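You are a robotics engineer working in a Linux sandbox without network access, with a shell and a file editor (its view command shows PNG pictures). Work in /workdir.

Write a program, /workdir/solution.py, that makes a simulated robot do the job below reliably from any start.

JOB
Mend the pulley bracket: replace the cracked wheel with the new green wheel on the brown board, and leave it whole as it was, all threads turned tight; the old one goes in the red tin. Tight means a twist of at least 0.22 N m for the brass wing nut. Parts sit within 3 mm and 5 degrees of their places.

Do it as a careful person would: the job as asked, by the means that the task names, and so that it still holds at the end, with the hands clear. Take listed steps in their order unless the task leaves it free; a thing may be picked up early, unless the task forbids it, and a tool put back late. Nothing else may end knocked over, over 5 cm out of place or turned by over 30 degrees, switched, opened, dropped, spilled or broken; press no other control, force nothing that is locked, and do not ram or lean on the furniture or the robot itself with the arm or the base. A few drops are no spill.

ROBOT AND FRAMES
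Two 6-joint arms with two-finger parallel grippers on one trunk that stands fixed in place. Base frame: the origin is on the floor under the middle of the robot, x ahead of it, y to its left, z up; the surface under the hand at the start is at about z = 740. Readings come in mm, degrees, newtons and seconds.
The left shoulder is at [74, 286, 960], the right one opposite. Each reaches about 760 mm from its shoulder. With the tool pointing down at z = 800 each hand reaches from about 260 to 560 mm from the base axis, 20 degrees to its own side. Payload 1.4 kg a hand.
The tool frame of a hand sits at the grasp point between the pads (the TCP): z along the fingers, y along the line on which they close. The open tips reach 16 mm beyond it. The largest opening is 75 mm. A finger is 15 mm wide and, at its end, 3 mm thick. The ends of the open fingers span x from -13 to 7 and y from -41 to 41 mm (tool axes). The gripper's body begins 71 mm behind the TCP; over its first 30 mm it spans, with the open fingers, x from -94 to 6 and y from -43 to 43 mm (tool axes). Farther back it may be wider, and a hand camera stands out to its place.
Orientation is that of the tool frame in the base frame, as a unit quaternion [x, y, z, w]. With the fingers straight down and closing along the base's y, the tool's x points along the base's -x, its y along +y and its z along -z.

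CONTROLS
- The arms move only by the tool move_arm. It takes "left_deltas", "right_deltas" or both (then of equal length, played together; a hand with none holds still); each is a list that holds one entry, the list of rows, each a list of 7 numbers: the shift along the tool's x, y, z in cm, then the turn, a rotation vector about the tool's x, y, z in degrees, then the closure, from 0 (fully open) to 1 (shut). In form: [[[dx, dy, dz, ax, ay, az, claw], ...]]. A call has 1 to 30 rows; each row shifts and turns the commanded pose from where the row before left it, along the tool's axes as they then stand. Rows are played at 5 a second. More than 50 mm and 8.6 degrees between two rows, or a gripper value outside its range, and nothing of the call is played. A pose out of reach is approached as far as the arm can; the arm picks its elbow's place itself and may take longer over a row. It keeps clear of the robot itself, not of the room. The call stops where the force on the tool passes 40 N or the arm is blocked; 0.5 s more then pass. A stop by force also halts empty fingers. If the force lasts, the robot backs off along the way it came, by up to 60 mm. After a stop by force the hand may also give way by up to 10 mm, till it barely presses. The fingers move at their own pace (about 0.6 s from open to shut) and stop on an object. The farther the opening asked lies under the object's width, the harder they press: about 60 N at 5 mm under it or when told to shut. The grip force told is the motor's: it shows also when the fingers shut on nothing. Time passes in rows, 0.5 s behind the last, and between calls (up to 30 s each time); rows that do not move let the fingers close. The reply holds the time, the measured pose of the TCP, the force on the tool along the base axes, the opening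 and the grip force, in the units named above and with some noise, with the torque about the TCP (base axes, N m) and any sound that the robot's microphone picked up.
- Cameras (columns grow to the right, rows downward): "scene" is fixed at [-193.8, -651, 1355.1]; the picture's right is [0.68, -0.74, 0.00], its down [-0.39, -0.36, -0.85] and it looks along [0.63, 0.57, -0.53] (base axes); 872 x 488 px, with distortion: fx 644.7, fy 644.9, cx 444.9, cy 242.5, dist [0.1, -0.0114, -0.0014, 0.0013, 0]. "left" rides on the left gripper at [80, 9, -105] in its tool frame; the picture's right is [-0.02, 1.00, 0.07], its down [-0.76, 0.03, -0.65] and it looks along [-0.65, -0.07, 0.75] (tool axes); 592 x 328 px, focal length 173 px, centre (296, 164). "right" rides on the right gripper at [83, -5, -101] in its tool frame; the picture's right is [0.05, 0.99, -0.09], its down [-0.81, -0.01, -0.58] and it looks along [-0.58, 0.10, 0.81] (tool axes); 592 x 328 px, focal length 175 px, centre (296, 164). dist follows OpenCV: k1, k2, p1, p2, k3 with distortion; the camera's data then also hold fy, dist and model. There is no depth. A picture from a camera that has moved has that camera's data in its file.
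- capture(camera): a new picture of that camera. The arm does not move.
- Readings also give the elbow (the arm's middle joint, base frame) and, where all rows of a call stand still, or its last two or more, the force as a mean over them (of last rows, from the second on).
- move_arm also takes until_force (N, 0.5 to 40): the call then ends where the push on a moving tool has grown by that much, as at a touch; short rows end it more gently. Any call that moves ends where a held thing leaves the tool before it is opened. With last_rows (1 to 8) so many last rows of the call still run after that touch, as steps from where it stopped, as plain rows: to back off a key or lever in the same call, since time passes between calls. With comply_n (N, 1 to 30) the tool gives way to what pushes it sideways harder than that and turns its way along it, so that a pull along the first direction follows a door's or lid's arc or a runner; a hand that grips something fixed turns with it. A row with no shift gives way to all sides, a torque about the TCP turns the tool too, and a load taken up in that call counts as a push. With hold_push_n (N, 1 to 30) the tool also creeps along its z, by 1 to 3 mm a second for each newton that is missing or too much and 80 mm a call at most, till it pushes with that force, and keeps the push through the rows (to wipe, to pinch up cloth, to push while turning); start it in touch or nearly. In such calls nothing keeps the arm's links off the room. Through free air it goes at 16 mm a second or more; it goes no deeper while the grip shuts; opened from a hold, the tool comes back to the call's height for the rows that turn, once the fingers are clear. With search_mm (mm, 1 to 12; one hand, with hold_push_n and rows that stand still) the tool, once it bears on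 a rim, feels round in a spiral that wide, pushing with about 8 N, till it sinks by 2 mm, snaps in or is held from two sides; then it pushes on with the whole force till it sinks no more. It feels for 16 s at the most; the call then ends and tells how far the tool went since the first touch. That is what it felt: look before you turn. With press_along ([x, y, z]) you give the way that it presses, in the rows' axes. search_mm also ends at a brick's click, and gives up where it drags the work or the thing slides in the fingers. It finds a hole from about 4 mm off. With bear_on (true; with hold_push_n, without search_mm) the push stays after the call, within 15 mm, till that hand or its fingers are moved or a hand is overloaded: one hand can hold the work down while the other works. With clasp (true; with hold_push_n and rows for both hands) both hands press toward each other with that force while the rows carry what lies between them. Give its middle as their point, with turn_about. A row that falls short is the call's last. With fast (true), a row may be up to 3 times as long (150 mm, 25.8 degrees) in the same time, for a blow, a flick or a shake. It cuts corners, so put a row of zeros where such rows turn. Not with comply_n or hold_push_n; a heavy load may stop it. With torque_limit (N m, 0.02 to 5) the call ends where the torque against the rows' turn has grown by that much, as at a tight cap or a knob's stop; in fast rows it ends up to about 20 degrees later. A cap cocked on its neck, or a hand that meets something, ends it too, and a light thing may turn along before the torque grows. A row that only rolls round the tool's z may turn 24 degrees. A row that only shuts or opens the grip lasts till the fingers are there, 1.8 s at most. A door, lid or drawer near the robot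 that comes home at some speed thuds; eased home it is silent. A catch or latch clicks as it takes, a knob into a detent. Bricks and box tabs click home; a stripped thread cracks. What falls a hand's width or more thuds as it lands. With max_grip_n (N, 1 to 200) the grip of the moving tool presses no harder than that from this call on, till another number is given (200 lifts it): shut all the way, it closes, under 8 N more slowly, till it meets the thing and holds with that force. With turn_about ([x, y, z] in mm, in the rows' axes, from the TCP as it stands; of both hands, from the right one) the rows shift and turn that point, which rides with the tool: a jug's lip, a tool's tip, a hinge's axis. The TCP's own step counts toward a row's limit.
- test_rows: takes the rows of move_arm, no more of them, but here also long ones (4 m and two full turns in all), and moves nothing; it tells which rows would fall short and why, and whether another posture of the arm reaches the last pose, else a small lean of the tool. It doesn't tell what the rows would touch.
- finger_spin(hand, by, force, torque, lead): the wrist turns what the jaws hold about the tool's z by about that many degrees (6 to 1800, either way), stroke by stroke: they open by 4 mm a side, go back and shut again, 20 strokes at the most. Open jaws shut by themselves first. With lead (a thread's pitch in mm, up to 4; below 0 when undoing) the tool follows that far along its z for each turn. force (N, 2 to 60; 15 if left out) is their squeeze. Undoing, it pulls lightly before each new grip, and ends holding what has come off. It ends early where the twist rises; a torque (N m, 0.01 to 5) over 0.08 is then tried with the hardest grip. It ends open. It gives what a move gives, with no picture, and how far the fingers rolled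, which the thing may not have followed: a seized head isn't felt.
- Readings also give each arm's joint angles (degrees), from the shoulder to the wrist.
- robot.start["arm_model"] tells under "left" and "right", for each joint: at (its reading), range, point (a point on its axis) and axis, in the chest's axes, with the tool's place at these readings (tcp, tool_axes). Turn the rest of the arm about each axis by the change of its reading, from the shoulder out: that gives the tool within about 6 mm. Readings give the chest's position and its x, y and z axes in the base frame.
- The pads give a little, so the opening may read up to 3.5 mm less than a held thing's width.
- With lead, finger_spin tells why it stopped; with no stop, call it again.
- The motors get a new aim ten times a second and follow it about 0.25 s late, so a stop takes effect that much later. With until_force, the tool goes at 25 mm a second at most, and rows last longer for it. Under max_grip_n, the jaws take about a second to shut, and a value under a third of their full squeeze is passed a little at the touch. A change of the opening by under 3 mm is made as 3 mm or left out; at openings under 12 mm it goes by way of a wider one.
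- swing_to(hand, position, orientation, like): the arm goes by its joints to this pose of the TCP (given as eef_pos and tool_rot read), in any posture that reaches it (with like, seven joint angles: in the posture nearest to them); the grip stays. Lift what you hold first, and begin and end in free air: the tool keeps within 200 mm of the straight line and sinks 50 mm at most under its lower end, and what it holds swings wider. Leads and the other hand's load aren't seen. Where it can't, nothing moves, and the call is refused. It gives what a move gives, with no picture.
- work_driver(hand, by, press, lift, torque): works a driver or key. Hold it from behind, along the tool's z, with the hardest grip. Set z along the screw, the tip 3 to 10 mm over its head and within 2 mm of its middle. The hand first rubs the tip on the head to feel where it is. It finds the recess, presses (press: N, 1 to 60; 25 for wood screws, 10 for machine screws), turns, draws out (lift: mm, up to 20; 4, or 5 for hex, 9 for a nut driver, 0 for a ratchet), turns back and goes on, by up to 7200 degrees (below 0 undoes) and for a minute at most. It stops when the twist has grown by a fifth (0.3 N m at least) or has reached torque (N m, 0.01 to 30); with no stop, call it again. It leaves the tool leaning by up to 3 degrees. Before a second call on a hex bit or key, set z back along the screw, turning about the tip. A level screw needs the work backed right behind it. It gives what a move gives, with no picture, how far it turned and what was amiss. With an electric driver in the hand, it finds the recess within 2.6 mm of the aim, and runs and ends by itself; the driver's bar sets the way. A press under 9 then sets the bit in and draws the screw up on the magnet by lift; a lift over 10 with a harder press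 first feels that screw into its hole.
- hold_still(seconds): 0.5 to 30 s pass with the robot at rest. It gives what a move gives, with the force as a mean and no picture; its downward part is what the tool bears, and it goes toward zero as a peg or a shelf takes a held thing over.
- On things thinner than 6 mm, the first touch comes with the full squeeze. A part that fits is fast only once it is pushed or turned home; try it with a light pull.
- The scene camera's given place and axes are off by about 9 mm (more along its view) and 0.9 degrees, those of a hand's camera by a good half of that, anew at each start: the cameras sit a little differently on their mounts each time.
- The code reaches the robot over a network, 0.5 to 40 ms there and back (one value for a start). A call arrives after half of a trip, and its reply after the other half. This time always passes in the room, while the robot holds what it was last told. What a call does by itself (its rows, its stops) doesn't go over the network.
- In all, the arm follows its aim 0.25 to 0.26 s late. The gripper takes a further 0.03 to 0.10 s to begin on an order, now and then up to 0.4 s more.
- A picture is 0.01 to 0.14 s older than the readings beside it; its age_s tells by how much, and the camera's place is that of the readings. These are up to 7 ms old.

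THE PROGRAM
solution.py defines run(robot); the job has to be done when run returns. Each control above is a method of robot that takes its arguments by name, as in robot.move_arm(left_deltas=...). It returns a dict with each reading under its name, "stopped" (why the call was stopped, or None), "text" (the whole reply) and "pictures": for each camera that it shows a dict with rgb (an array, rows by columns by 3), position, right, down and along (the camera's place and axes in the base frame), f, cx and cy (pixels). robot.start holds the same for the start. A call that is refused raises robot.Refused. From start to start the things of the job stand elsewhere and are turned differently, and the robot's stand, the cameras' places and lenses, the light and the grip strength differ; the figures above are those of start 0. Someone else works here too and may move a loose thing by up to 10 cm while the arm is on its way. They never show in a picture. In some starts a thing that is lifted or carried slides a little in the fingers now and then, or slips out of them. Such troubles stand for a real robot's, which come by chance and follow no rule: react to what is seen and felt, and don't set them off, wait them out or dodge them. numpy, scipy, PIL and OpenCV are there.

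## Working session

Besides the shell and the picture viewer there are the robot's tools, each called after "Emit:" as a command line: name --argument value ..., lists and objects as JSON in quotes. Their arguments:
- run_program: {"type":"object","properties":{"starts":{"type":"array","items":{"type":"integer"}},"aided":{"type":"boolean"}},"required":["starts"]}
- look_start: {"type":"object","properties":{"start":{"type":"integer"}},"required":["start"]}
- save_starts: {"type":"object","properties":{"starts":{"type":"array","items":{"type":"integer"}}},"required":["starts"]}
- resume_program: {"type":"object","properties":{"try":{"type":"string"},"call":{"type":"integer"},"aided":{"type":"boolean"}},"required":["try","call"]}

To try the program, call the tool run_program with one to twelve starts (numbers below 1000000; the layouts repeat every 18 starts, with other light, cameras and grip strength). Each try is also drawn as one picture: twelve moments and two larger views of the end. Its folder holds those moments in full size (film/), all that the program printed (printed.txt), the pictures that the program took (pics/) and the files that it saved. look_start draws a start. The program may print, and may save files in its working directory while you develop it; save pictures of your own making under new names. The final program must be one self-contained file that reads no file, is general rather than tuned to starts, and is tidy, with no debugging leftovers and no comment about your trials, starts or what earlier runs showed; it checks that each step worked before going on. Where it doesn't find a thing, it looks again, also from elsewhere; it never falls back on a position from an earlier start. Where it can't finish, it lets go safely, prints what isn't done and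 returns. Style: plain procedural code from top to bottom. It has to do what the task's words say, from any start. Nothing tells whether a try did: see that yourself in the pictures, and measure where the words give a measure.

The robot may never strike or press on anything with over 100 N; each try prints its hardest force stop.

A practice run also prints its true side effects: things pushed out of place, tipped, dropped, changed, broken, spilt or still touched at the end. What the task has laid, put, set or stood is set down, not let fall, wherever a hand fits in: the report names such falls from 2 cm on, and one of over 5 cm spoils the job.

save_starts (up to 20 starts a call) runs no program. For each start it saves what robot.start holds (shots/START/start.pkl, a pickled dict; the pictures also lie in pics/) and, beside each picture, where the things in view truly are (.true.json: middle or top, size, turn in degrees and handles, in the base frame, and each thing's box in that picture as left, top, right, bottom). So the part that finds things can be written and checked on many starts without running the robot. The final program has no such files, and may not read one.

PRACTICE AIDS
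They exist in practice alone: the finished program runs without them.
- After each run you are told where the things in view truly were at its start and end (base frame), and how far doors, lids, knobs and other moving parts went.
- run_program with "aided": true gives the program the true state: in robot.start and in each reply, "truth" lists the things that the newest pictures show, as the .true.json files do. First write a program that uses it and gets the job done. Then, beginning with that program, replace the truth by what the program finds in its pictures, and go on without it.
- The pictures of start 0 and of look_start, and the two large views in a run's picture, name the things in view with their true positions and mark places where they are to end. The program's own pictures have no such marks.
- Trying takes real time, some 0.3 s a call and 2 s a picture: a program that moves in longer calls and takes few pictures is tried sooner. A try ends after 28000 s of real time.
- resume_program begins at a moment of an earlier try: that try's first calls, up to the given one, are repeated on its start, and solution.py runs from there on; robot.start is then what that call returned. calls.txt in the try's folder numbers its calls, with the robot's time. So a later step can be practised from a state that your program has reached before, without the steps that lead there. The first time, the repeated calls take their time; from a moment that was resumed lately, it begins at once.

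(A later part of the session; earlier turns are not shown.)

```bash
cd /workdir && cat dev/src/a_head.py dev/src/g_job.py
```

```text
"""Replace the cracked wheel of the pulley bracket.

The work is planned in the board frame: its origin lies on the board under the
middle of the bracket, x points away from the robot, y along the bracket to its
wall plate, z up. Lengths are in mm, angles in degrees, poses are 4x4 matrices.
A hand's pose is that of its pinch point, just behind the fingertips.
"""
import cv2
import numpy as np
from scipy.optimize import least_squares
from scipy.spatial import ConvexHull, cKDTree
from scipy.spatial.transform import Rotation

HANDS = ("left", "right")
SIDE = {"left": 1, "right": -1}
OTHER = {"left": "right", "right": "left"}

# The arm: places of its first joints, link lengths and joint ranges.
ARM_BASE = np.array([60.0, 300.0, 960.0])
SHOULDER, UPPER_ARM, FOREARM, WRIST, FOREARM_BEND = 20.0, 264.0, 252.2, 73.8, 13.77
WRIST_TO_TCP = np.array([44.0, 0.0, 166.5])
JOINT_LOW = np.array([-145.0, -88.0, 30.0, -88.0, -88.0, -118.0])
JOINT_HIGH = np.array([145.0, 118.0, 165.0, 88.0, 88.0, 118.0])
JOINT_STIFFNESS = np.array([450.0, 450.0, 450.0, 12.0, 12.0, 12.0])
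BODY_FRONT = 176.0
PINCH = np.array([1.0, 0.0, 11.0])
FULL_OPENING = 75.0
# Outline of a finger as its camera sees it: tool x, thickness, tool z.
FINGER = np.array([[-39.1, 0, -33.6], [-16.4, 0, 1.8], [-3.8, 0, 16], [6.7, 0, 16],
                   [7.5, 2.5, 16], [7.3, 5.2, 2.1], [7.5, 7.4, -11.3], [7.5, 15.3, -30.2],
                   [7.5, 21.7, -45.6]])

# The bracket: places of its axles and studs, and heights of the parts' undersides.
AXLES = (-99.0, -33.0, 33.0, 99.0)
STUD_Y, STUD_TOP, AXLE_TOP = 155.0, 63.5, 30.0
WHEEL_SEAT, BAR_SEAT, NUT_SEAT, THREAD_TOP, CAP_SEAT = 6.0, 23.5, 31.5, 39.0, 55.5
PITCH = 1.25
BOARD_X, BOARD_Y, TABLE = (-150.0, 70.0), 450.0, -8.0
TIN_INSIDE, TIN_FLOOR = (50.0, 40.0), 4.0

# For each grasp: height of the pinch over the part's underside, width there, jaw opening.
GRASPS = {"cap": (11.0, 15.0, 32.0), "nut": (10.0, 15.6, 26.0), "wings": (13.5, 40.0, 52.0),
          "bar": (9.0, 22.0, 36.0), "wheel": (11.5, 52.0, 61.0)}
BAR_GRASP_Y = 131.0
RESTING_PLACES = {"cap": (-108, 198), "nut": (-120, 135), "bar": (-66, 0), "wheel": (-116, 55)}
LEANS = [(lean, 0) for lean in (*range(15, 39), 10, 5, 0)]
BAR_LEANS = LEANS[:15] + [(30, slant) for slant in range(13)]
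RIGHTING_LEANS = range(-35, 46, 5)
TIP = 9.0
CLEAR = 95.0
TIGHT = 0.45
FORK_GAP, FORK_UP, SWING = 24.0, 74.0, 100.0
HUB_FLAT = -22.5
PLAY = {1: 46.0, -1: 52.0}

# For each colour of a part, the kinds of things that may pass for it in a picture.
LOOKS_LIKE = {"green": ["wheel"], "red": [], "brass": ["nut"], "black": ["cap", "bracket", "bar"],
              "cream": ["nut"], "steel": ["bracket", "cap"]}
# How small parts can lie on the flat: tipped by one angle, rolled about their axis by the other.
WAYS_TO_LIE = {"cap": [(0, 0), (90, 0), (180, 0)],
               "nut": [(0, 0), (90, -18), (90, 18), (122, 0), (180, 0)]}
# The share of a part's outline that must lie on edges, and what is taken off if it seems to lean.
LEAST_SHARE = {"cap": 0.6, "nut": 0.6, "wheel": 0.6, "bar": 0.6, "tin": 0.35}
LEANING_DOUBT = {"cap": 0.2, "nut": 0.1, "wheel": 0.08, "bar": 0.1, "tin": 0.3}
COMPASS = np.array([np.cos(np.arange(24) * np.pi / 12), np.sin(np.arange(24) * np.pi / 12)])

state = {}
arms = {}
parts = {}


class Failed(Exception):
    """A step of the job did not work."""


# ---------------------------------------------------------------- geometry

def frame(rotation=np.eye(3), place=(0, 0, 0)):
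    pose = np.eye(4)
    pose[:3, :3], pose[:3, 3] = rotation, place
    return pose


def shift(x=0.0, y=0.0, z=0.0):
    return frame(place=(x, y, z))


def turn(axes, degrees):
    return Rotation.from_euler(axes, degrees, degrees=True).as_matrix()


def upright(x, y, z, yaw=0.0):
    return frame(turn("z", yaw), (x, y, z))


def inverse(pose):
    return frame(pose[:3, :3].T, -pose[:3, :3].T @ pose[:3, 3])


def apply(pose, points):
    return np.asarray(points, float) @ pose[:3, :3].T + pose[:3, 3]


def turn_vector(rotation):
    return Rotation.from_matrix(rotation).as_rotvec(degrees=True)


def turn_by(vector):
    return Rotation.from_rotvec(vector, degrees=True).as_matrix()


def difference(pose, other):
    """Shift and turn, in the outer frame, that lead from other to pose."""
    return np.r_[pose[:3, 3] - other[:3, 3], turn_vector(pose[:3, :3] @ other[:3, :3].T)]


def displaced(pose, change):
    return frame(turn_by(change[3:]) @ pose[:3, :3], pose[:3, 3] + change[:3])


def heading(vector):
    return np.degrees(np.arctan2(vector[1], vector[0]))


def wrap(angle, period=360.0):
    return (angle + period / 2) % period - period / 2


def tilt(pose):
    return np.degrees(np.arccos(np.clip(pose[2, 2], -1, 1)))


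def length(vector):
    return float(np.linalg.norm(vector))


def hand_pose(place, yaw, lean, slant=0.0):
    """Fingers down, their tips leaning towards the heading yaw and slanting away from the robot."""
    return frame(turn("YZY", [-slant, yaw, 180 - lean]), place)


# ---------------------------------------------------------------- caps

def hold_down(hand):
    """Press the shut fingertips on the middle of the keeper bar, clear of the other wrist."""
    places = [(0, SIDE[hand] * y, NUT_SEAT + TIP) for y in range(-15, 50, 5)]
    poses = [hand_pose(place, 0 if lean == 15 else bearing_to(hand, place), lean)
             for place in places for lean in (15, *range(35, 59, 2))]
    pose = next((pose for pose in poses
                 if in_reach(hand, shift(z=55) @ pose) and wrist_gap(hand, pose) > 0), None)
    if pose is None:
        raise Failed("the bracket cannot be held down")
    arms[hand]["gap"] = 0
    for height in (20, 4):
        travel(raised({hand: pose}, height))
        look(hand)
    settle(raised({hand: pose}, 4), 1.2)
    pose = push(raised({hand: pose}, 2), -6, 3, step=2)[0][hand]
    for force in range(8, 45, 4):
        glide({hand: loaded_aim(hand, pose, force)}, speed=50)
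        strain = length(difference(arms[hand]["aim"], arms[hand]["read"])[3:])
        if arms[hand]["force"][2] > 21 or strain > 17:
            break
    st(hand, "hold", force)  #DEV
    if arms[hand]["force"][2] < 10:
        raise Failed("the bracket is not held down")
    return pose


def remove_cap(hand):
    name, place = hand + " cap", resting_place(hand + " cap", hand)
    if parts[name]["at"] != "bracket":
        return stow(name, hand)
    go_home(OTHER[hand])
    poses = reach_for([hand], name, place)
    resting = {OTHER[hand]: hold_down(OTHER[hand])}
    close_on([hand], name)
    for rise in range(3, 22, 3):
        move(raised(poses, rise))
        st(hand, "pull", rise, truth("line br"))  #DEV
        if where(hand)[2, 3] > poses[hand][2, 3] + 8:
            break
    if arms[hand]["force"][2] < -5:
        move(poses, speed=30)
        let_go(name, parts[name]["pose"], "bracket")
        raise Failed(f"the {name} would not come off")
    move(resting, raised(resting, 20), speed=80)
    go_home(OTHER[hand])
    return lay(name, place)


def fit_cap(hand):
    name, y = hand + " cap", SIDE[hand] * STUD_Y
    on_stud, snaps = parts[name]["at"] == "bracket", state["snaps"]
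    poses = fetch(name, hand, (0, y))
    if not on_stud:
        poses = thread_on(name, y, STUD_TOP, CAP_SEAT + 2)
    set_fingers([hand], 0)
    for _ in range(20):
        if state["snaps"] > snaps or arms[hand]["force"][2] > 33:
            break
        poses = raised(poses, -2)
        move(poses)
        st(hand, "  cap", told(name, pose_of(name)))  #DEV
    poses = {hand: frame(poses[hand][:3, :3], where(hand)[:3, 3] + [0, 0, 2])}
    move(poses)
    let_go(name, shift(0, y, CAP_SEAT), "bracket")
    move(raised(poses, 30))
    pose, share, _ = fit_part([look(hand)], name, shift(0, y, CAP_SEAT), (0.2, 0.2, 4, 0.5, 0.5, 1))
    note("capped", share, told(name, pose))  #DEV
    if state["snaps"] == snaps and (share < 0.6 or pose[2, 3] > CAP_SEAT + 0.7):
        raise Failed(f"the {name} did not snap home")


# ---------------------------------------------------------------- wing nuts

def fork_pose(hand, angle, z):
    """The hand astride its stud, turned by angle from the middle of its roll."""
    middle, outward = arms[hand]["fork"]
    return frame(outward @ hand_pose((0, 0, 0), middle + angle, 15)[:3, :3],
                 (0, SIDE[hand] * STUD_Y, z))


def set_up_fork(hand, sense):
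    """Find how the hand must slant to turn about its stud, and true the turn up by eye."""
    arm = arms[hand]
    bearing = bearing_to(hand, (0, SIDE[hand] * STUD_Y))
    for slant in range(16):
        arm["fork"] = bearing + arm["errors"][8], turn("ZYZ", [bearing, -slant, -bearing])
        if all(in_reach(hand, fork_pose(hand, angle, FORK_UP)) for angle in (-SWING, 0, SWING)):
            break
    note("fork", slant)  #DEV
    arm["gap"], rests = FORK_GAP, []
    for angle in (85 * sense, 0, -85 * sense):
        travel({hand: fork_pose(hand, angle, FORK_UP + 6)}, FORK_UP if rests else CLEAR)
        look(hand)
        rests.append(arm["rest"])
    arm["rest"] = np.mean(rests, axis=0)


def hand_angle(hand):
    return wrap(heading(where(hand)[:, 1]) - 90 - arms[hand]["fork"][0])


def wing_angle(hand):
    return wrap(see_nut(hand) - arms[hand]["fork"][0], 180)


def stroke(hand, wings, by):
    """Straddle the nut and push its wings round from one angle by up to half a turn."""
    nut, sense = parts[hand + " nut"], np.sign(by)
    step = 25.1 if abs(by) > 200 else 10.0
    start = np.clip(wings, -SWING, SWING)
    end = np.clip(wings + by + sense * PLAY[sense], -SWING, SWING)
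    by = end - sense * PLAY[sense] - wings
    z = nut["pose"][2, 3] + 12.5
    now = hand_angle(hand)
    path = [(angle, z + 22) for angle in np.linspace(now, start, int(abs(start - now) / 23.5) + 2)[1:]]
    path += [(start, z + 10)]
    path += [(angle, z) for angle in np.linspace(start, end, min(int(abs(end - start) / step) + 2, 27 - len(path)))]
    path += [(end, z), (end - 17 * sense, z + 6), (end - 17 * sense, z + 22)]
    if not play({hand: [aim_for(hand, fork_pose(hand, *point)) for point in path]}):
        raise Failed(f"the fingers caught on the {hand} nut")
    count_turn(nut, by)
    return by


def spin(hand, wings, by):
    """Turn the free-running nut stroke by stroke; above 0 undoes it."""
    sense = np.sign(by)
    while by * sense > 15:
        wings = wrap(wings + 45 * sense, 180) - 45 * sense
        done = stroke(hand, wings, by)
        wings, by = wings + done, by - done


def reach_round_nut(hand, angles, clear):
    """Lower the fingers round the nut at the first angle. Gives the poses for all the angles."""
    place = apply(parts[hand + " nut"]["pose"], [0, 0, GRASPS["nut"][0]])
    yaws = arms[hand]["fork"][0] + np.array(angles)
    lean = least_lean(hand, [(np.r_[place[:2], clear], yaw) for yaw in yaws[[0, -1]]])
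    if lean is None:
        raise Failed(f"the {hand} nut is out of reach")
    turning = [{hand: hand_pose(place, yaw, *lean)} for yaw in yaws]
    move(raised(turning[0], 24), turning[0])
    look(hand)
    settle(turning[0], 1.0)
    return turning


def remove_nut(hand):
    name, place = hand + " nut", resting_place(hand + " nut", hand)
    if parts[name]["at"] != "bracket":
        return stow(name, hand)
    set_up_fork(hand, 1)
    for _ in range(4):
        wings = wing_angle(hand)
        to_go = 360 * (THREAD_TOP - parts[name]["pose"][2, 3]) / PITCH
        spin(hand, wings, 180 * max(np.ceil(to_go / 180 + 0.5), 2) - wings)
        poses, = reach_round_nut(hand, [wing_angle(hand)], CLEAR)
        close_on([hand], name)
        if not push(poses, 6, 6)[1]:
            move(at_least(poses, CLEAR), speed=60)
            return lay(name, place)
        move(poses)
        let_go(name, parts[name]["pose"], "bracket")
        arms[hand]["gap"] = FORK_GAP
        move(raised(poses, 24))
    raise Failed(f"the {name} would not come off")


def twist(hand):
    """The twist with which the hand turns clockwise, as a mean of several readings."""
    readings = [arms[hand]["torque"][2]]
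    for _ in range(3):
        play({hand: [arms[hand]["aim"]]})
        readings.append(arms[hand]["torque"][2])
    return np.mean(readings)


def tighten(hand, wings):
    """Grip the nut's hub and turn it on, as far as the wrist goes. True once it is tight."""
    first = wrap(wings + HUB_FLAT - 15, 180) + 15
    angles = np.arange(first, max(first - 75, -90), -2.0)
    turning = reach_round_nut(hand, angles, FORK_UP - 8)
    grip([hand], hand + " nut", 200)
    st(hand, "gripped", wings, first, truth("nut"))  #DEV
    play({hand: [aim_for(hand, poses[hand]) for poses in turning[1::2]]}, torque_limit=0.15)
    tight = False
    for index in np.nonzero(angles < hand_angle(hand))[0]:
        move(turning[index])
        st(hand, "  tighten", angles[index], [t[3] for t in truth("nut")])  #DEV
        tight = arms[hand]["torque"][2] > TIGHT and twist(hand) > TIGHT
        if tight:
            break
    eased = turning[np.abs(angles - hand_angle(hand) - 1).argmin()]
    count_turn(parts[hand + " nut"], hand_angle(hand) - first)
    move(eased)
    set_fingers([hand], FORK_GAP)
    move(raised(eased, 24))
    return tight


def fit_nut(hand):
    name, y = hand + " nut", SIDE[hand] * STUD_Y
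    if parts[name]["at"] != "bracket":
        fetch(name, hand, (0, y))
        poses = thread_on(name, y, STUD_TOP, THREAD_TOP, bearing_to(hand, (0, y)) - HUB_FLAT)
        let_go(name, upright(0, y, THREAD_TOP, heading(pose_of(name)[:, 0])), "bracket")
        move(at_least(poses, FORK_UP))
    set_up_fork(hand, -1)
    for _ in range(20):
        wings = wing_angle(hand)
        to_go = 360 * (parts[name]["pose"][2, 3] - NUT_SEAT) / PITCH
        if to_go > 75:
            spin(hand, wings, -min(to_go - 35, 1260))
        elif tighten(hand, wings):
            return
    raise Failed(f"the {name} did not come tight")


# ---------------------------------------------------------------- bar and wheels

def check_small_parts():
    """See that the caps and nuts are still at their resting places, out of the bar's way."""
    for hand in HANDS:
        view = look_from(-110, SIDE[hand] * 165, CLEAR)
        for name in (hand + " cap", hand + " nut"):
            if view and not see(view, name):
                search(name)
            stow(name, hand)


def remove_bar():
    place = resting_place("bar", "left")
    poses = reach_for(HANDS, "bar", place)
    close_on(HANDS, "bar")
    if push(poses, 9, 9)[1]:
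        move(poses)
        let_go("bar", parts["bar"]["pose"], "bracket")
        raise Failed("the bar would not lift")
    move(at_least(poses, CLEAR), speed=50)
    lay("bar", place)


def fit_bar():
    reach_for(HANDS, "bar", (0, 0))
    close_on(HANDS, "bar")
    poses = thread_on("bar", 0, STUD_TOP, BAR_SEAT)
    let_go("bar", shift(0, 0, BAR_SEAT), "bracket")
    move(at_least(poses, CLEAR))
    go_home(*HANDS)


def bin_old_wheel():
    name, tin = "cracked wheel", parts["tin"]
    if not in_tin(parts[name]["pose"][:3, 3]):
        fetch(name, "left", tin["pose"][:3, 3])
    for _ in range(4):
        place = tin["pose"][:3, 3] + [0, 0, TIN_FLOOR]
        straight = work_heading("left", place)
        yaw = straight + np.clip(wrap(heading(tin["pose"][:, 1]) - straight, 180), -25, 25)
        if holders(name):
            travel(carrying_poses(name, place + [0, 0, 40], yaw))
        if not see(look("left"), "tin"):
            search("tin")
        elif not holders(name):
            break
        elif length(tin["pose"][:2, 3] - place[:2]) < 4:
            lay(name, tin["pose"][:3, 3] + [0, 0, TIN_FLOOR], yaw)
    if holders(name) or not in_tin(parts[name]["pose"][:3, 3]):
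        raise Failed("the cracked wheel is not in the tin")
    go_home("left")


def fit_new_wheel():
    y = state["axle"]
    far = least_lean("right", [((0, y, CLEAR), work_heading("right", (0, y)))]) is None
    hand = "left" if far else "right"
    fetch("new wheel", hand, (0, y))
    thread_on("new wheel", y, AXLE_TOP, WHEEL_SEAT)
    let_go("new wheel", shift(0, y, WHEEL_SEAT), "bracket")
    go_home(hand)


# ---------------------------------------------------------------- the job

def add_part(name, kind, colour, at, y, z):
    parts[name] = {"kind": kind, "colour": colour, "at": at, "pose": shift(0, y, z), "misses": 0}


def start_up(robot):
    state.update(robot=robot, snaps=0)
    parts.clear()
    for hand in HANDS:
        arms[hand] = {"gap": FULL_OPENING, "load": None, "rest": np.zeros(6), "sightings": []}
    take_readings(robot.start)
    add_part("bar", "bar", "steel", "bracket", 0, BAR_SEAT)
    for y in AXLES:
        add_part(f"wheel {y}", "wheel", "green", "bracket", y, WHEEL_SEAT)
    for hand in HANDS:
        arms[hand]["aim"] = arms[hand]["read"]
        add_part(hand + " cap", "cap", "black", "bracket", SIDE[hand] * STUD_Y, CAP_SEAT)
        add_part(hand + " nut", "nut", "brass", "bracket", SIDE[hand] * STUD_Y, NUT_SEAT)


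def survey():
    """Find the bracket with both hands and tell which wheel is the cracked one."""
    greens = []
    for hand in HANDS:
        find_bracket(hand)
        for place, yaw, lean in (((-60, 140, 100), -45, 12), ((-50, 120, 110), 0, 20)):
            travel({hand: hand_pose(np.multiply(place, [1, SIDE[hand], 1]), SIDE[hand] * yaw, lean)})
            view = look(hand)
            tops = np.array([[(-19, y + along, WHEEL_SEAT + 16) for along in (-8, 0, 8)] for y in AXLES])
            greens.append(sample(green_mask(view).astype(np.float32), pixels_of(view, tops)).mean(axis=1))
    odd = [y for y, green in zip(AXLES, np.max(greens, axis=0)) if green < 0.5]
    note("greens", np.array(greens).tolist())  #DEV
    if len(odd) != 1:
        raise Failed("the cracked wheel was not made out")
    state["axle"] = odd[0]
    parts["cracked wheel"] = {**parts.pop(f"wheel {odd[0]}"), "colour": "cream"}
    add_part("tin", "tin", "red", "lost", BOARD_Y, 0)
    add_part("new wheel", "wheel", "green", "lost", -BOARD_Y, 0)


STEPS = [("find the bracket", survey),
         ("pull the right cap off", remove_cap, "right"),
         ("pull the left cap off", remove_cap, "left"),
         ("undo the right nut", remove_nut, "right"),
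         ("undo the left nut", remove_nut, "left"),
         ("keep the caps and nuts aside", check_small_parts),
         ("lift the keeper bar off", remove_bar),
         ("put the cracked wheel in the tin", bin_old_wheel),
         ("fit the new wheel", fit_new_wheel),
         ("put the keeper bar back", fit_bar),
         ("tighten the right nut", fit_nut, "right"),
         ("tighten the left nut", fit_nut, "left"),
         ("push the right cap on", fit_cap, "right"),
         ("push the left cap on", fit_cap, "left")]


def give_up_load(name):
    """Set a part down if a hand still holds it; else note that it must be looked for."""
    last = pose_of(name)
    set_fingers(holders(name), 0, 40)
    for hand in holders(name):
        if arms[hand]["opening"] < 1:
            arms[hand]["load"] = None
            move(raised({hand: where(hand)}, 25), speed=60)
    if holders(name):
        attempt(lay, name, resting_place(name, holders(name)[0]))
    if parts[name]["at"] == "hand":
        let_go(name, last, "lost")


def recover():
    """After a mishap: set down what is still held, and take both hands clear."""
    for name, part in parts.items():
        if part["at"] == "hand":
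            give_up_load(name)
    move(at_least({hand: where(hand) for hand in HANDS}, CLEAR), speed=60)
    go_home(*HANDS)


def find_lost_parts():
    for name, part in parts.items():
        if part["at"] == "lost":
            search(name)


def attempt(step, *arguments):
    """Run a step. Gives None, or what went wrong."""
    try:
        step(*arguments)
    except (Failed, state["robot"].Refused) as trouble:
        note("!!TROUBLE", trouble)  #DEV
        return trouble
    return None


def run(robot):
    start_up(robot)
    for index, (title, *step) in enumerate(STEPS):
        note("=====", title)  #DEV
        for _ in range(6):
            trouble = attempt(find_lost_parts) or attempt(*step)
            if trouble is None:
                break
            if index:
                attempt(recover)
        else:
            print(f"Gave up because {trouble}.")
            print("Not done:", ", ".join(title for title, *_ in STEPS[index:]))
            return
        checkpoint()  #DEV
    attempt(go_home, *HANDS)
```

```bash
cd /workdir && cat dev/src/f_handle.py; cat dev/x4.py
```

```text
# ---------------------------------------------------------------- taking and placing parts

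def work_heading(hand, place):
    return float(np.clip(bearing_to(hand, place), -45, 45))


def tipped(name):
    return name != "bar" and tilt(parts[name]["pose"]) > 5


def grasp_of(name):
    """Which grasp suits a part; a nut on its side is taken by the tips of its wings."""
    kind, pose = parts[name]["kind"], parts[name]["pose"]
    return "wings" if kind == "nut" and abs(pose[2, 0]) > abs(pose[2, 1]) + 0.4 else kind


def grasp_headings(hand, name):
    """Headings from which a hand can close on a part, the handiest first."""
    grasp, pose = grasp_of(name), parts[name]["pose"]
    straight = -90 * SIDE[hand] if grasp == "bar" else work_heading(hand, pose[:3, 3])
    if grasp in ("cap", "wheel") and parts[name]["at"] == "bracket":
        return [0 if grasp == "cap" else straight]
    if grasp in ("cap", "wheel") and not 5 < tilt(pose) < 175:
        return [straight + swing for swing in (0, -30, 30, -60, 60, -90, 90)]
    across = {"nut": pose[:3, 0], "bar": pose[:3, 0], "wings": pose[:3, 1]}
    swing = wrap(heading(across.get(grasp, np.cross(pose[:3, 2], [0, 0, 1]))) + 90 - straight, 180)
    return [straight + swing, straight + swing - 180 * np.sign(swing)][:1 + (grasp != "bar")]


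def distance(body, points):
    return (points @ body["planes"][:, :3].T + body["planes"][:, 3]).max(axis=-1).min()


def room(hand, name, pose, opening):
    """Roughly how much room all things but the part leave a hand that comes down and shuts."""
    sweeps = list(map(np.vstack, zip(gripper_hulls(opening), gripper_hulls(max(opening - 19, 12)))))
    sweeps.append(apply(arms[hand]["mount"], box((-15, 15), (-15, 15), (-25, 5))))
    gaps = [wrist_gap(hand, pose)]
    for sweep, margin in zip(sweeps, (1, 1, 2, 2, 12, 6)):
        piece = solid(np.vstack([sweep, sweep + 30 * pose[2, :3]]))
        for kind, place in things_beside(name):
            edges = np.vstack([body["ends"] for body in SHAPES[kind]])
            gaps.append(distance(piece, apply(inverse(pose) @ place, edges)) - margin)
            edges = apply(inverse(place) @ pose, piece["ends"])
            gaps += [distance(body, edges) - margin for body in SHAPES[kind]]
    return min(gaps)


def choose_pose(hand, name, options, opening):
    """The first pose in reach that has room, else the one with most; None if none is in reach."""
    rooms = []
    for pose in options:
        if in_reach(hand, pose) and in_reach(hand, shift(z=CLEAR - pose[2, 3]) @ pose):
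            rooms.append((room(hand, name, pose, opening), pose))
            if rooms[-1][0] > 0:
                break
    note("choose", hand, name, len(rooms), [(round(float(r), 1), int(heading(p[:, 1]) - 90), int(np.degrees(np.arcsin(-p[2, 0])))) for r, p in sorted(rooms, key=lambda r: r[0])[-1:]])  #DEV
    return max(rooms, key=lambda pair: pair[0], default=(0, None))[1]


def grasp_pose(hand, name, goal):
    """How the hand takes a part so that it can also bring it to the goal; None if it cannot.

    A tipped part is taken as nearly from its top as can be, so as to stand it up."""
    kind, pose = parts[name]["kind"], parts[name]["pose"]
    height, _, opening = GRASPS[grasp_of(name)]
    inner = [0, SIDE[hand] * BAR_GRASP_Y * (kind == "bar"), height]
    place, yaws, options = apply(pose, inner), grasp_headings(hand, name), []
    place[2] = max(place[2], floor_at(place, 15) + TIP)
    if tipped(name):
        for slant in (0, 8, 16):
            poses = [hand_pose(place, yaw, lean, slant) for yaw in yaws for lean in RIGHTING_LEANS]
            options += sorted(poses, key=lambda option: option[:, 2] @ pose[:, 2])
        return choose_pose(hand, name, options, opening)
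    for yaw in yaws:
        there = yaw if kind == "bar" else work_heading(hand, goal) - HUB_FLAT * (kind == "nut")
        stations = [((*place[:2], CLEAR), yaw), ((goal[0], goal[1] + inner[1], CLEAR), there)]
        lean = least_lean(hand, stations, BAR_LEANS if kind == "bar" else LEANS)
        if lean is not None:
            options.append(hand_pose(place, yaw, *lean))
    return choose_pose(hand, name, options, opening)


def can_take(hand, name, goal):
    """Whether the hand reaches a part and, if that lies loose, can get its fingers round it."""
    part, pose = parts[name], grasp_pose(hand, name, goal)
    if pose is None or part["at"] == "bracket":
        return pose is not None
    return part["misses"] < 2 and room(hand, name, pose, GRASPS[grasp_of(name)][2]) > -2


def reach_for(hands, name, goal):
    """Bring the open fingers round a part, looking on the way whether it is still there."""
    part = parts[name]
    poses = {hand: grasp_pose(hand, name, goal) for hand in hands}
    if any(pose is None for pose in poses.values()):
        raise Failed(f"the {name} is out of reach")
    holds = {hand: inverse(part["pose"]) @ pose for hand, pose in poses.items()}
    part["misses"] += 1
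    for hand in hands:
        arms[hand]["gap"] = GRASPS[grasp_of(name)][2]
    for height in (26, 0):
        travel(raised(poses, height))
        views = [look(hand) for hand in hands]
        seen = part["at"] == "bracket" or all([see(view, name) for view in views])
        if height and not seen and part["misses"] == 1:
            part["at"] = "lost"
            raise Failed(f"the {name} is no longer where it was")
        for hand, hold in holds.items():
            change = difference(part["pose"] @ hold, poses[hand])
            poses[hand] = displaced(poses[hand], change * [1, 1, 1, 0, 0, 1])
        settle(raised(poses, height), 1.6 if height else 1.1)
    if grasp_of(name) == "wings":
        push(poses, -5, 3, step=1.3)
    return poses


def grip(hands, name, squeeze):
    """Shut the fingers on a part; they open again if they do not find its width."""
    _, width, opening = GRASPS[grasp_of(name)]
    set_fingers(hands, 0, squeeze)
    if any(abs(arms[hand]["opening"] + 1 - width) > 3.5 for hand in hands):
        set_fingers(hands, opening)
        if parts[name]["at"] == "board":
            parts[name]["at"] = "lost"
        raise Failed(f"the fingers missed the {name}")


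def close_on(hands, name):
    """Grip the part between the fingers and note how it sits there."""
    part = parts[name]
    grip(hands, name, 40)
    for hand in hands:
        view = look(hand, learn=False)
        seen = view["pose"] @ inverse(arms[hand]["mount"])
        pose, share, _ = refit(view, name, part["pose"], lying_slack(name, 2), shift(*seen[:3, 3]))
        arms[hand]["grip"] = inverse(seen) @ (pose if share > 0.55 else part["pose"])
        note("grip", name, arms[hand]["opening"], "%.2f" % share, told(name, pose), (pose[:3, 3] - seen[:3, 3]).round(1))  #DEV
    for hand in hands:
        arms[hand]["load"] = name
    part.update(at="hand", misses=0)


def let_go(name, pose, at):
    hands = holders(name)
    if hands:
        set_fingers(hands, GRASPS[grasp_of(name)][2])
    for hand in hands:
        arms[hand]["load"] = None
    parts[name].update(at=at, pose=pose)


def check_hold(name):
    if any(arms[hand]["opening"] < GRASPS[grasp_of(name)][1] - 6 for hand in holders(name)):
        raise Failed(f"the {name} slipped out of the fingers")


def carrying_poses(name, place, yaw=None):
    """Poses of the hands at which the part that they hold stands upright at the place."""
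    poses = {}
    for hand in holders(name):
        loose = inverse(arms[hand]["grip"])
        wanted = work_heading(hand, place) if yaw is None else yaw
        spin = 0 if name == "bar" else wanted + 90 - heading(loose[:, 1])
        poses[hand] = upright(*place, spin) @ loose
    return poses


def carry(name, place, yaw=None):
    """Bring a held part over a place in free air, and true it up by eye."""
    travel(raised(carrying_poses(name, place, yaw), 10))
    for rise in (10, 0):
        check_hold(name)
        for hand in holders(name):
            see_load(look(hand))
        poses = carrying_poses(name, place, yaw)
        if rise:
            move(poses, speed=50)
        settle(poses, 0.5)
    return poses


def resting_place(name, hand):
    """Where on the board a part is kept while it is off the bracket."""
    x, y = RESTING_PLACES[parts[name]["kind"]]
    return x, SIDE[hand] * y, 0


def righting_poses(name, place):
    """The pose of the hand at which the tipped part that it holds stands most nearly upright.

    A part that will need another grip is laid sideways, where the wrist can lean farthest."""
    hand, = holders(name)
    hold, options = arms[hand]["grip"], []
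    tilts = {lean: tilt(hand_pose(place, 0, lean) @ hold) for lean in RIGHTING_LEANS}
    for lean in sorted(tilts, key=tilts.get):
        for swing in (0, -35, 35, -70, 70) if tilts[lean] < 50 else (-70, 70, 0):
            pose = hand_pose((0, 0, 0), bearing_to(hand, place) + SIDE[hand] * swing, lean)
            height = max(-lowest(parts[name]["kind"], pose @ hold), TIP)
            options.append(shift(*place) @ shift(z=height) @ pose)
    pose = choose_pose(hand, name, options, GRASPS[grasp_of(name)][2])
    if pose is None:
        raise Failed(f"the {name} cannot be stood up")
    return {hand: pose}


def lay(name, place, yaw=None):
    """Set a held part down, feeling for the surface; one that still leans is rolled over its edge."""
    righted = tipped(name)
    poses = righting_poses(name, place) if righted else carrying_poses(name, place, yaw)
    travel(raised(poses, 14))
    check_hold(name)
    for hand in poses:
        look(hand)
    note("lay", name, told(name, pose_of(name)))  #DEV
    poses = raised(poses, 5)
    move(poses, speed=50)
    if righted:
        settle(raised(poses, -3))
        roll = shift(*-20 * pose_of(name)[:2, 2], -6)
        poses = {hand: roll @ pose for hand, pose in poses.items()}
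        move(poses, speed=20)
        note("lay rolled", told(name, pose_of(name)))  #DEV
    poses, met = push(poses, -14, 3.5, step=2)
    check_hold(name)
    if len(met) < len(poses):
        raise Failed(f"the {name} did not come to rest")
    rest = pose_of(name)
    move(raised(poses, 1))
    let_go(name, upright(*rest[:2, 3], place[2], heading(rest[:, 0])), "board")
    move(raised(poses, 35))
    if righted or not any(see(look(hand), name) for hand in poses):
        search(name)


def drag_clear(name):
    """Draw a part out of a tight spot, held lightly wherever the fingers fit round it."""
    corners = apply(parts[name]["pose"], CORNERS[parts[name]["kind"]])
    x, y, z = corners.mean(axis=0)
    hand, place = "left" if y > 0 else "right", (x, y, max(z, corners[:, 2].min() + TIP))
    opening = 2 * np.hypot(corners[:, 0] - x, corners[:, 1] - y).max() + 8
    options = [hand_pose(place, yaw, lean) for yaw in (0, 30, -30, 60, -60) for lean in (15, 30, 40, 0)]
    pose = choose_pose(hand, name, options, opening)
    if pose is None:
        raise Failed(f"the {name} is out of reach")
    arms[hand]["gap"] = opening
    travel(raised({hand: pose}, 45))
    look(hand)
    settle(raised({hand: pose}, 45))
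    parts[name].update(at="lost", misses=0)
    push(raised({hand: pose}, 45), -45, 8)
    if where(hand)[2, 3] > corners[:, 2].max():
        raise Failed(f"the fingers do not fit round the {name}")
    set_fingers([hand], 0, 5)
    away = shift(x=45 * np.sign(x)) if abs(x) < 90 else shift(y=-35 * np.sign(y))
    pose = away @ where(hand)
    move(raised({hand: pose}, 5), {hand: pose}, speed=30)
    set_fingers([hand], opening)
    move(at_least({hand: pose}, CLEAR), speed=60)
    note("DRAG", name, told(name, parts[name]["pose"]))  #DEV
    search(name)


def stow(name, hand):
    """Bring a loose part to its resting place; if it lies tipped, stand it up grip by grip."""
    place = resting_place(name, hand)
    for _ in range(6):
        if not tipped(name) and length(parts[name]["pose"][:3, 3] - place) < 25:
            return
        go_home(*HANDS)
        taker = next((each for each in (hand, OTHER[hand]) if can_take(each, name, place)), None)
        if taker is None:
            drag_clear(name)
        else:
            reach_for([taker], name, place)
            close_on([taker], name)
            lay(name, place)
    raise Failed(f"the {name} would not stand")


def fetch(name, hand, goal):
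    """Get a part upright into this hand, if need be by way of its resting place."""
    go_home(OTHER[hand])
    if tipped(name) or not can_take(hand, name, goal):
        stow(name, hand)
        go_home(OTHER[hand])
    poses = reach_for([hand], name, goal)
    close_on([hand], name)
    return poses


def thread_on(name, y, top, seat, yaw=None):
    """Lower a held part over the pin that ends at the height top, down to its seat."""
    aside = [(0, 0), (0, 0)] + [r * turn("z", a)[:2, 0] for r in (1.5, 3) for a in range(0, 360, 60)]
    for dx, dy in aside:
        start = carry(name, (dx, y + dy, top + 3), yaw)
        poses, _ = push(start, seat - top - 6, 7)
        check_hold(name)
        heights = [(where(hand) @ arms[hand]["grip"] @ shift(y=poses[hand][1, 3] - y))[2, 3]
                   for hand in poses]
        note("thread", name, dx, dy, np.round(heights, 1), told(name, pose_of(name)))  #DEV
        if max(heights) < seat + 2.5:
            return poses
        move(start, speed=50)
    raise Failed(f"the {name} would not go on")
def st(h,*a):
    A=arms[h]; note(*a,'at',where(h)[:3,3].round(1),'dq',(joints_for(h,A['aim'])-joints_for(h,A['read']))[3:].round(1),'F',A['force'],A['torque'][2],'op',A['opening'])
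def told(name,pose):
    k=parts[name]['kind']; key={'new wheel':'green wheel','cracked wheel':'cracked','bar':'keeper','tin':'red tin'}.get(name,k)
    c=apply(pose,[0,0,{'cap':8.5,'nut':10,'bar':4,'wheel':8,'tin':15}[k]]); s='%s y%.0f t%.0f'%(pose[:3,3].round(1),heading(pose[:,0]),tilt(pose))
    T=truth(key)
    if T:
        t=min(T,key=lambda t:length(t[:3]-c)); s+=' err %s %.0f T%d'%((c-t[:3]).round(1),wrap(heading(pose[:,0])-t[3]+90*(k=='tin'),180)*(k in('nut','bar','tin')),t[4])
    return s
_play=play
BUDGET={'bar':(3,0.5),'wheel':(2,0.8),'cap':(0,0),'nut':(0,0)}
def play(tracks,**o):
    rng=state.setdefault('rng',np.random.default_rng(int(abs(np.prod(state['robot'].start['left_eef_pos'])))))
    hs=[h for h in tracks if arms[h]['load'] and arms[h]['opening']>5]; n=len(next(iter(tracks.values())))
    if hs and n>=6:
        h=hs[rng.integers(len(hs))]; name=arms[h]['load']; kind=parts[name]['kind']
        if state.get(('n',name),0)<BUDGET[kind][0] and rng.random()<BUDGET[kind][1]*(0.4 if kind=='bar' and len(hs)==1 else 1):
            state['n',name]=state.get(('n',name),0)+1; k=rng.integers(2,n)
            _play({g:t[:k] for g,t in tracks.items()}); arms[h]['gap']=arms[h]['opening']+7
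            _play({g:t[k:k+2] for g,t in tracks.items()})
            if len(hs)==2: move(raised({h:where(h)},12))
            set_fingers([h],0,40)
            note('DROP',name,h,k,n,truth({'new wheel':'green wheel','cracked wheel':'cracked','bar':'keeper'}.get(name,kind)))
            return False
    return _play(tracks,**o)
```

```bash
cd /workdir && for s in 41 42 43 45 50 52 55; do echo "== $s"; grep -E "DROP|TROUBLE|DRAG|Gave|Not done" runs/023_start$s/log.txt | cut -c1-170; done; cat dev/lf dev/lr
```

```text
== 41
[231 355s] DROP cracked wheel left 6 21 [array([-6.5, -9.4, 34. ,  2.3,  9. ])]
[231 355s] !!TROUBLE a move was cut short
[300 437s] !!TROUBLE the cracked wheel was not found
[363 517s] DROP cracked wheel left 18 19 [array([-34.8, 338.2,  12. ,  62.3,   0. ])]
[363 517s] !!TROUBLE a move was cut short
[387 548s] DROP new wheel right 15 18 [array([  0.5, -99.6,  14. ,   0.3,   0. ]), array([-46.1, -73.8,  16. ,  47.3, 177. ]), array([-0.2, 33.2, 14. , -0.7,  0. ]), arra
[387 548s] !!TROUBLE a move was cut short
[411 582s] DROP new wheel right 9 13 [array([  0.5, -99.6,  14. ,   0.3,   0. ]), array([-47.6, -68.6,  15. ,  -9.7,  15. ]), array([-0.2, 33.2, 14. , -0.7,  0. ]), array
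[411 582s] !!TROUBLE a move was cut short
[501 681s] DROP bar right 10 12 [array([-4.2,  3.4, 76. ,  0.3,  1. ])]
[501 681s] !!TROUBLE a move was cut short
[506 689s] DROP bar left 10 11 [array([-67.5,   3.8,   4. ,   0.3,   0. ])]
[506 689s] !!TROUBLE a move was cut short
[532 726s] DROP bar left 10 12 [array([-2.7, -1.7, 76. ,  0.3,  1. ])]
[532 726s] !!TROUBLE a move was cut short
== 42
[251 366s] DROP new wheel right 6 20 [array([  80.4, -261.2,    6. ,  105.4,   14. ]), array([ -0.7, -98.6,  14. ,   0.4,   0. ]), array([-0.7, 33.1, 14. ,  0.4,  0. ]), 
[251 366s] !!TROUBLE a move was cut short
[309 432s] DROP new wheel right 4 13 [array([ -0.7, -98.6,  14. ,   0.4,   0. ]), array([-113.6,  -54.9,    8. ,  144.4,    0. ]), array([-0.7, 33.1, 14. ,  0.4,  0. ]), 
[309 432s] !!TROUBLE a move was cut short
== 43
[201 309s] DROP bar left 3 9 [array([-67.8,  -5.6,  85. ,  -0.8,   1. ])]
[201 309s] !!TROUBLE a move was cut short
[253 358s] DROP cracked wheel left 3 23 [array([ -0.8, -32.1,  14. ,   0.2,   0. ])]
[253 358s] !!TROUBLE a move was cut short
[317 430s] !!TROUBLE the cracked wheel was not found
[379 497s] !!TROUBLE the cracked wheel was not found
[441 563s] !!TROUBLE the cracked wheel was not found
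[503 630s] !!TROUBLE the cracked wheel was not found
[565 697s] !!TROUBLE the cracked wheel was not found
== 45
[236 359s] DROP cracked wheel left 13 22 [array([-24.3, 246.9,   8. , 125.2, 180. ])]
[236 359s] !!TROUBLE a move was cut short
[286 412s] DROP new wheel right 5 20 [array([  87.4, -286.7,    4. ,  -31.8,   11. ]), array([ -1.2, -99. ,  14. ,   0.2,   0. ]), array([-0.6, 33. , 14. ,  0.2,  0. ]), 
[286 412s] !!TROUBLE a move was cut short
[330 467s] !!TROUBLE the new wheel is no longer where it was
[352 499s] DROP new wheel right 11 14 [array([ -1.2, -99. ,  14. ,   0.2,   0. ]), array([ -0.4, -33. ,  14. ,  -0.8,   0. ]), array([-0.6, 33. , 14. ,  0.2,  0. ]), arra
[352 499s] !!TROUBLE a move was cut short
== 50
[208 323s] DROP bar right 5 8 [array([-67.3,  -9.5,   4. ,   0.3,   0. ])]
[208 323s] !!TROUBLE a move was cut short
[262 388s] DROP cracked wheel left 8 23 [array([-42.1,  40.2,  25. , -16.7,  90. ])]
[262 388s] !!TROUBLE a move was cut short
[290 426s] DROP cracked wheel left 6 13 [array([-166.2,   37.1,    5. ,   66.3,  169. ])]
[290 426s] !!TROUBLE a move was cut short
[352 491s] !!TROUBLE the cracked wheel was not found
[412 551s] !!TROUBLE the cracked wheel was not found
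[472 611s] !!TROUBLE the cracked wheel was not found
[532 671s] !!TROUBLE the cracked wheel was not found
== 52
[229 345s] DROP cracked wheel left 14 23 [array([-13.2, 234.4,   8. ,  31.7,   0. ])]
[229 345s] !!TROUBLE a move was cut short
[266 385s] DRAG cracked wheel [-12.7 233.7   0. ] y118 t0 err [44.5  0.3  0. ] 0 T0
[302 424s] DROP cracked wheel left 8 20 [array([-78.9, 114.8,  15. ,  63.7,  17. ])]
[302 424s] !!TROUBLE a move was cut short
[378 511s] DROP new wheel right 5 19 [array([ 117.1, -285.7,    0. ,  -28.3,    0. ]), array([ -0.7, -98. ,  14. ,  -0.3,   0. ]), array([-0.7, 34. , 14. , -0.3,  0. ]), 
[378 511s] !!TROUBLE a move was cut short
[402 540s] DROP new wheel right 12 19 [array([  47. , -110.1,   18. ,   -8.3,   26. ]), array([ -1.7, -98. ,  14. ,  -0.3,   0. ]), array([-0.7, 34. , 14. , -0.3,  0. ]),
[402 540s] !!TROUBLE a move was cut short
[491 636s] DROP bar right 4 12 [array([-57.3,   8.3,  52. ,  -1.3,  16. ])]
[491 636s] !!TROUBLE a move was cut short
== 55
[207 324s] DROP bar left 6 8 [array([-3. , -0. , 78. ,  0.4,  3. ])]
[208 326s] !!TROUBLE the bar slipped out of the fingers
[242 358s] DROP bar right 6 10 [array([-68.1,   5.3,  46. ,  -0.6,  13. ])]
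[243 359s] !!TROUBLE the bar slipped out of the fingers
[321 442s] DROP cracked wheel left 17 19 [array([-45.4, 347. ,  12. ,  30.4,   0. ])]
[321 442s] !!TROUBLE a move was cut short
[348 474s] DROP new wheel right 10 20 [array([  28.6, -216.9,   12. ,   19.4,    8. ]), array([ -1.3, -98.3,  14. ,   0.4,   0. ]), array([-1. , 32.9, 14. ,  0.4,  0. ]),
[348 474s] !!TROUBLE a move was cut short
[364 495s] !!TROUBLE the new wheel is no longer where it was
[384 522s] DROP new wheel right 9 18 [array([  28.5, -238.3,    8. ,  177.4,  180. ]), array([ -1.3, -98.3,  14. ,   0.4,   0. ]), array([-1. , 32.9, 14. ,  0.4,  0. ]), 
[384 522s] !!TROUBLE a move was cut short
#!/bin/bash
# lf RUN before after: recovery lines round the first real trouble
W=${W:-140} /workdir/dev/lr $1 ${4:-0} 99999 'DROP|DRAG|TROUBLE|>>|examine|choose|\] see|\] grip |\] lay|STOWED' | awk '{k=$0; sub(/^[0-9]+ /,"",k); if(k!=p)print; p=k}' | grep -a -m1 -B${2:-6} -A${3:-4} TROUBLE
#!/bin/bash
# lr RUN from to : recovery-related log lines
awk -F'[][ ]' -v a=${2:-0} -v b=${3:-99999} '$2>=a && $2<=b' /workdir/runs/$1/log.txt | grep -a -E "${4:-DROP|DRAG|TROUBLE|>>|examine|choose|\] see|\] grip |\] lay|STOWED|patch}" | grep -a -v 'TROUBLE dropped\|heard: pop\|heard: thud' | sed -E 's/array//g; s/ +/ /g; s/\[ /[/g; s/^\[([0-9]+) [0-9]+s\]/\1/; s/; the commanded pose.*//; s/right /r/g; s/left /l/g' | cut -c1-${W:-130}
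```

```bash
cd /workdir && W=150 dev/lr 023_start43 250 320 | head -30; echo; W=150 dev/lr 023_start41 230 365 | head -40; echo;  W=150 dev/lr 023_start50 290 353 | head; cat tmp/m3.py tmp/c1.py
```

```text
250 grip cracked wheel 49.90 0.92 [1.1 -33.9 6. ] y0 t0 err [1.8 -0.8 -1. ] -0 T0 [2.4 -2.3 -9.6]
253 DROP cracked wheel l3 23 [([-0.8, -32.1, 14. , 0.2, 0. ])]
253 !!TROUBLE a move was cut short
264 patch cracked wheel [6. -36. 11.] 0.14
272 examine cracked wheel [6. -36. 11.] 0.34 99 [-2.8 -53.1 0. ] y-54 t0 err [-2. -21. -6.] -0 T0
280 patch cracked wheel [5. -36. 11.] 0.14
317 !!TROUBLE the cracked wheel was not found

231 DROP cracked wheel l6 21 [([-6.5, -9.4, 34. , 2.3, 9. ])]
231 !!TROUBLE a move was cut short
237 patch cracked wheel [10. 12. 11.] 5.53
239 patch cracked wheel [9. -24. 11.] 0.80
247 examine cracked wheel [9. -24. 11.] 0.00 0 
252 patch cracked wheel [21. -8. 11.] 2.44
260 patch cracked wheel [-10. 153. 11.] 1.92
267 examine cracked wheel [-10. 153. 11.] 0.54 16 [-3.8 153.5 -23.7] y127 t66 err [-2.8 158.1 -54.4] -0 T9
300 !!TROUBLE the cracked wheel was not found
311 patch cracked wheel [22. -1. 11.] 0.84
318 examine cracked wheel [22. -1. 11.] 0.86 437 [-6.2 -10.9 26. ] y58 t9 err [-0.2 -0.3 -0.1] 0 T9
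320 choose lcracked wheel 1 [(7.3, -69, 25)]
320 choose lcracked wheel 1 [(7.3, -69, 25)]
322 see cracked wheel 0.70 95 [-6.1 -11. 26. ] y57 t9 err [0. -0.4 -0. ] 0 T9
325 see cracked wheel 0.82 115 [-6.4 -10.8 26.2] y58 t9 err [-0.3 -0.3 0.1] 0 T9
329 grip cracked wheel 49.70 0.66 [-6.7 -11.3 26.8] y57 t13 err [0.2 0.6 -0.4] 0 T9 [1.2 -1.7 -11.4]
329 choose lcracked wheel 1 [(3.8, -40, 15)]
331 lay cracked wheel [-116.3 56.7 17.5] y88 t3 err [-0.2 1. -0.5] 0 T1
336 lay rolled [-114.4 55. 1.3] y88 t2 err [-0. 1.3 -0.8] 0 T2
343 patch cracked wheel [-111. 54. 11.] 0.37
351 examine cracked wheel [-111. 54. 11.] 0.96 344 [-114. 53. -0.] y86 t0 err [-0.2 0.3 -0. ] 0 T0
352 choose lcracked wheel 1 [(2.4, -40, 15)]
354 see cracked wheel 0.84 116 [-113.8 53. -0. ] y87 t0 err [0. 0.3 -0. ] 0 T0
357 see cracked wheel 0.71 102 [-113.9 52.8 0. ] y87 t0 err [-0.1 0.1 0. ] 0 T0
360 grip cracked wheel 49.40 0.60 [-113.9 50.8 0. ] y86 t0 err [1. -1. -1.] 0 T0 [0.7 -0.9 -11. ]
363 DROP cracked wheel l18 19 [([-34.8, 338.2, 12. , 62.3, 0. ])]
363 !!TROUBLE a move was cut short

290 DROP cracked wheel l6 13 [([-166.2, 37.1, 5. , 66.3, 169. ])]
290 !!TROUBLE a move was cut short
296 patch cracked wheel [-133. 34. 11.] 9.13
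298 patch cracked wheel [-132. 33. 11.] 7.50
300 patch cracked wheel [-169. 36. 11.] 6.41
303 patch cracked wheel [-132. 41. 11.] 12.30
307 patch cracked wheel [-121. 37. 11.] 16.97
321 patch cracked wheel [-11. 153. 11.] 1.88
328 examine cracked wheel [-11. 153. 11.] 0.39 113 [-10.4 150.9 0. ] y43 t0 err [155.8 113.8 3. ] -0 T169
352 !!TROUBLE the cracked wheel was not found
import sys,time,os; os.environ['OMP_NUM_THREADS']=os.environ['OPENBLAS_NUM_THREADS']='1'; sys.path.insert(0,'/workdir/dev')
from rv import *
L=load(sys.argv[1]); name=sys.argv[2]; a_,b_=map(int,sys.argv[3:5])
M=pickle.load(open(L['dir']+'/marks.pkl','rb')); k=max(m for m in M if m<a_); a,p,st_,W0=pickle.loads(M[k]); parts.update(p); arms.update(a); kind=parts[name]['kind']
for n in sorted(L['V']):
    if a_<=n<=b_:
        v=view_of(L,n); o=[]
        for patch in patches(v,name):
            if length(patch['place'][:2]-v['pose'][:2,3]-[107,0])<200:
                pose,off=min(flat_guesses([patch],kind,patch['place']),key=lambda f:f[1]); o.append('%s %.1f'%(apply(pose,CORNERS[kind].mean(axis=0))[:2].round().astype(int),off))
        if o: print(n,*o,end=' | ')
print()
import sys; sys.path.insert(0,'/workdir'); sys.path.insert(0,'/workdir/dev')
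from rv import *
# c1.py RUN x,y,z half scale cols calls...
L=load(sys.argv[1]); p=np.array(list(map(float,sys.argv[2].split(',')))); h=int(sys.argv[3]); sc=int(sys.argv[4]); ims=[]
for a in sys.argv[6:]:
    v=view_of(L,int(a)); u=pixels_of(v,p).round().astype(int)
    im=np.pad(v['rgb'][...,::-1].astype('u1'),((200,200),(200,200),(0,0)))[u[1]+200-h:u[1]+200+h,u[0]+200-h:u[0]+200+h]
    im=cv2.resize(im,None,fx=sc,fy=sc,interpolation=cv2.INTER_CUBIC); cv2.putText(im,a,(3,16),0,0.6,(0,255,255),2); ims.append(im)
sheet(ims,int(sys.argv[5]))
```

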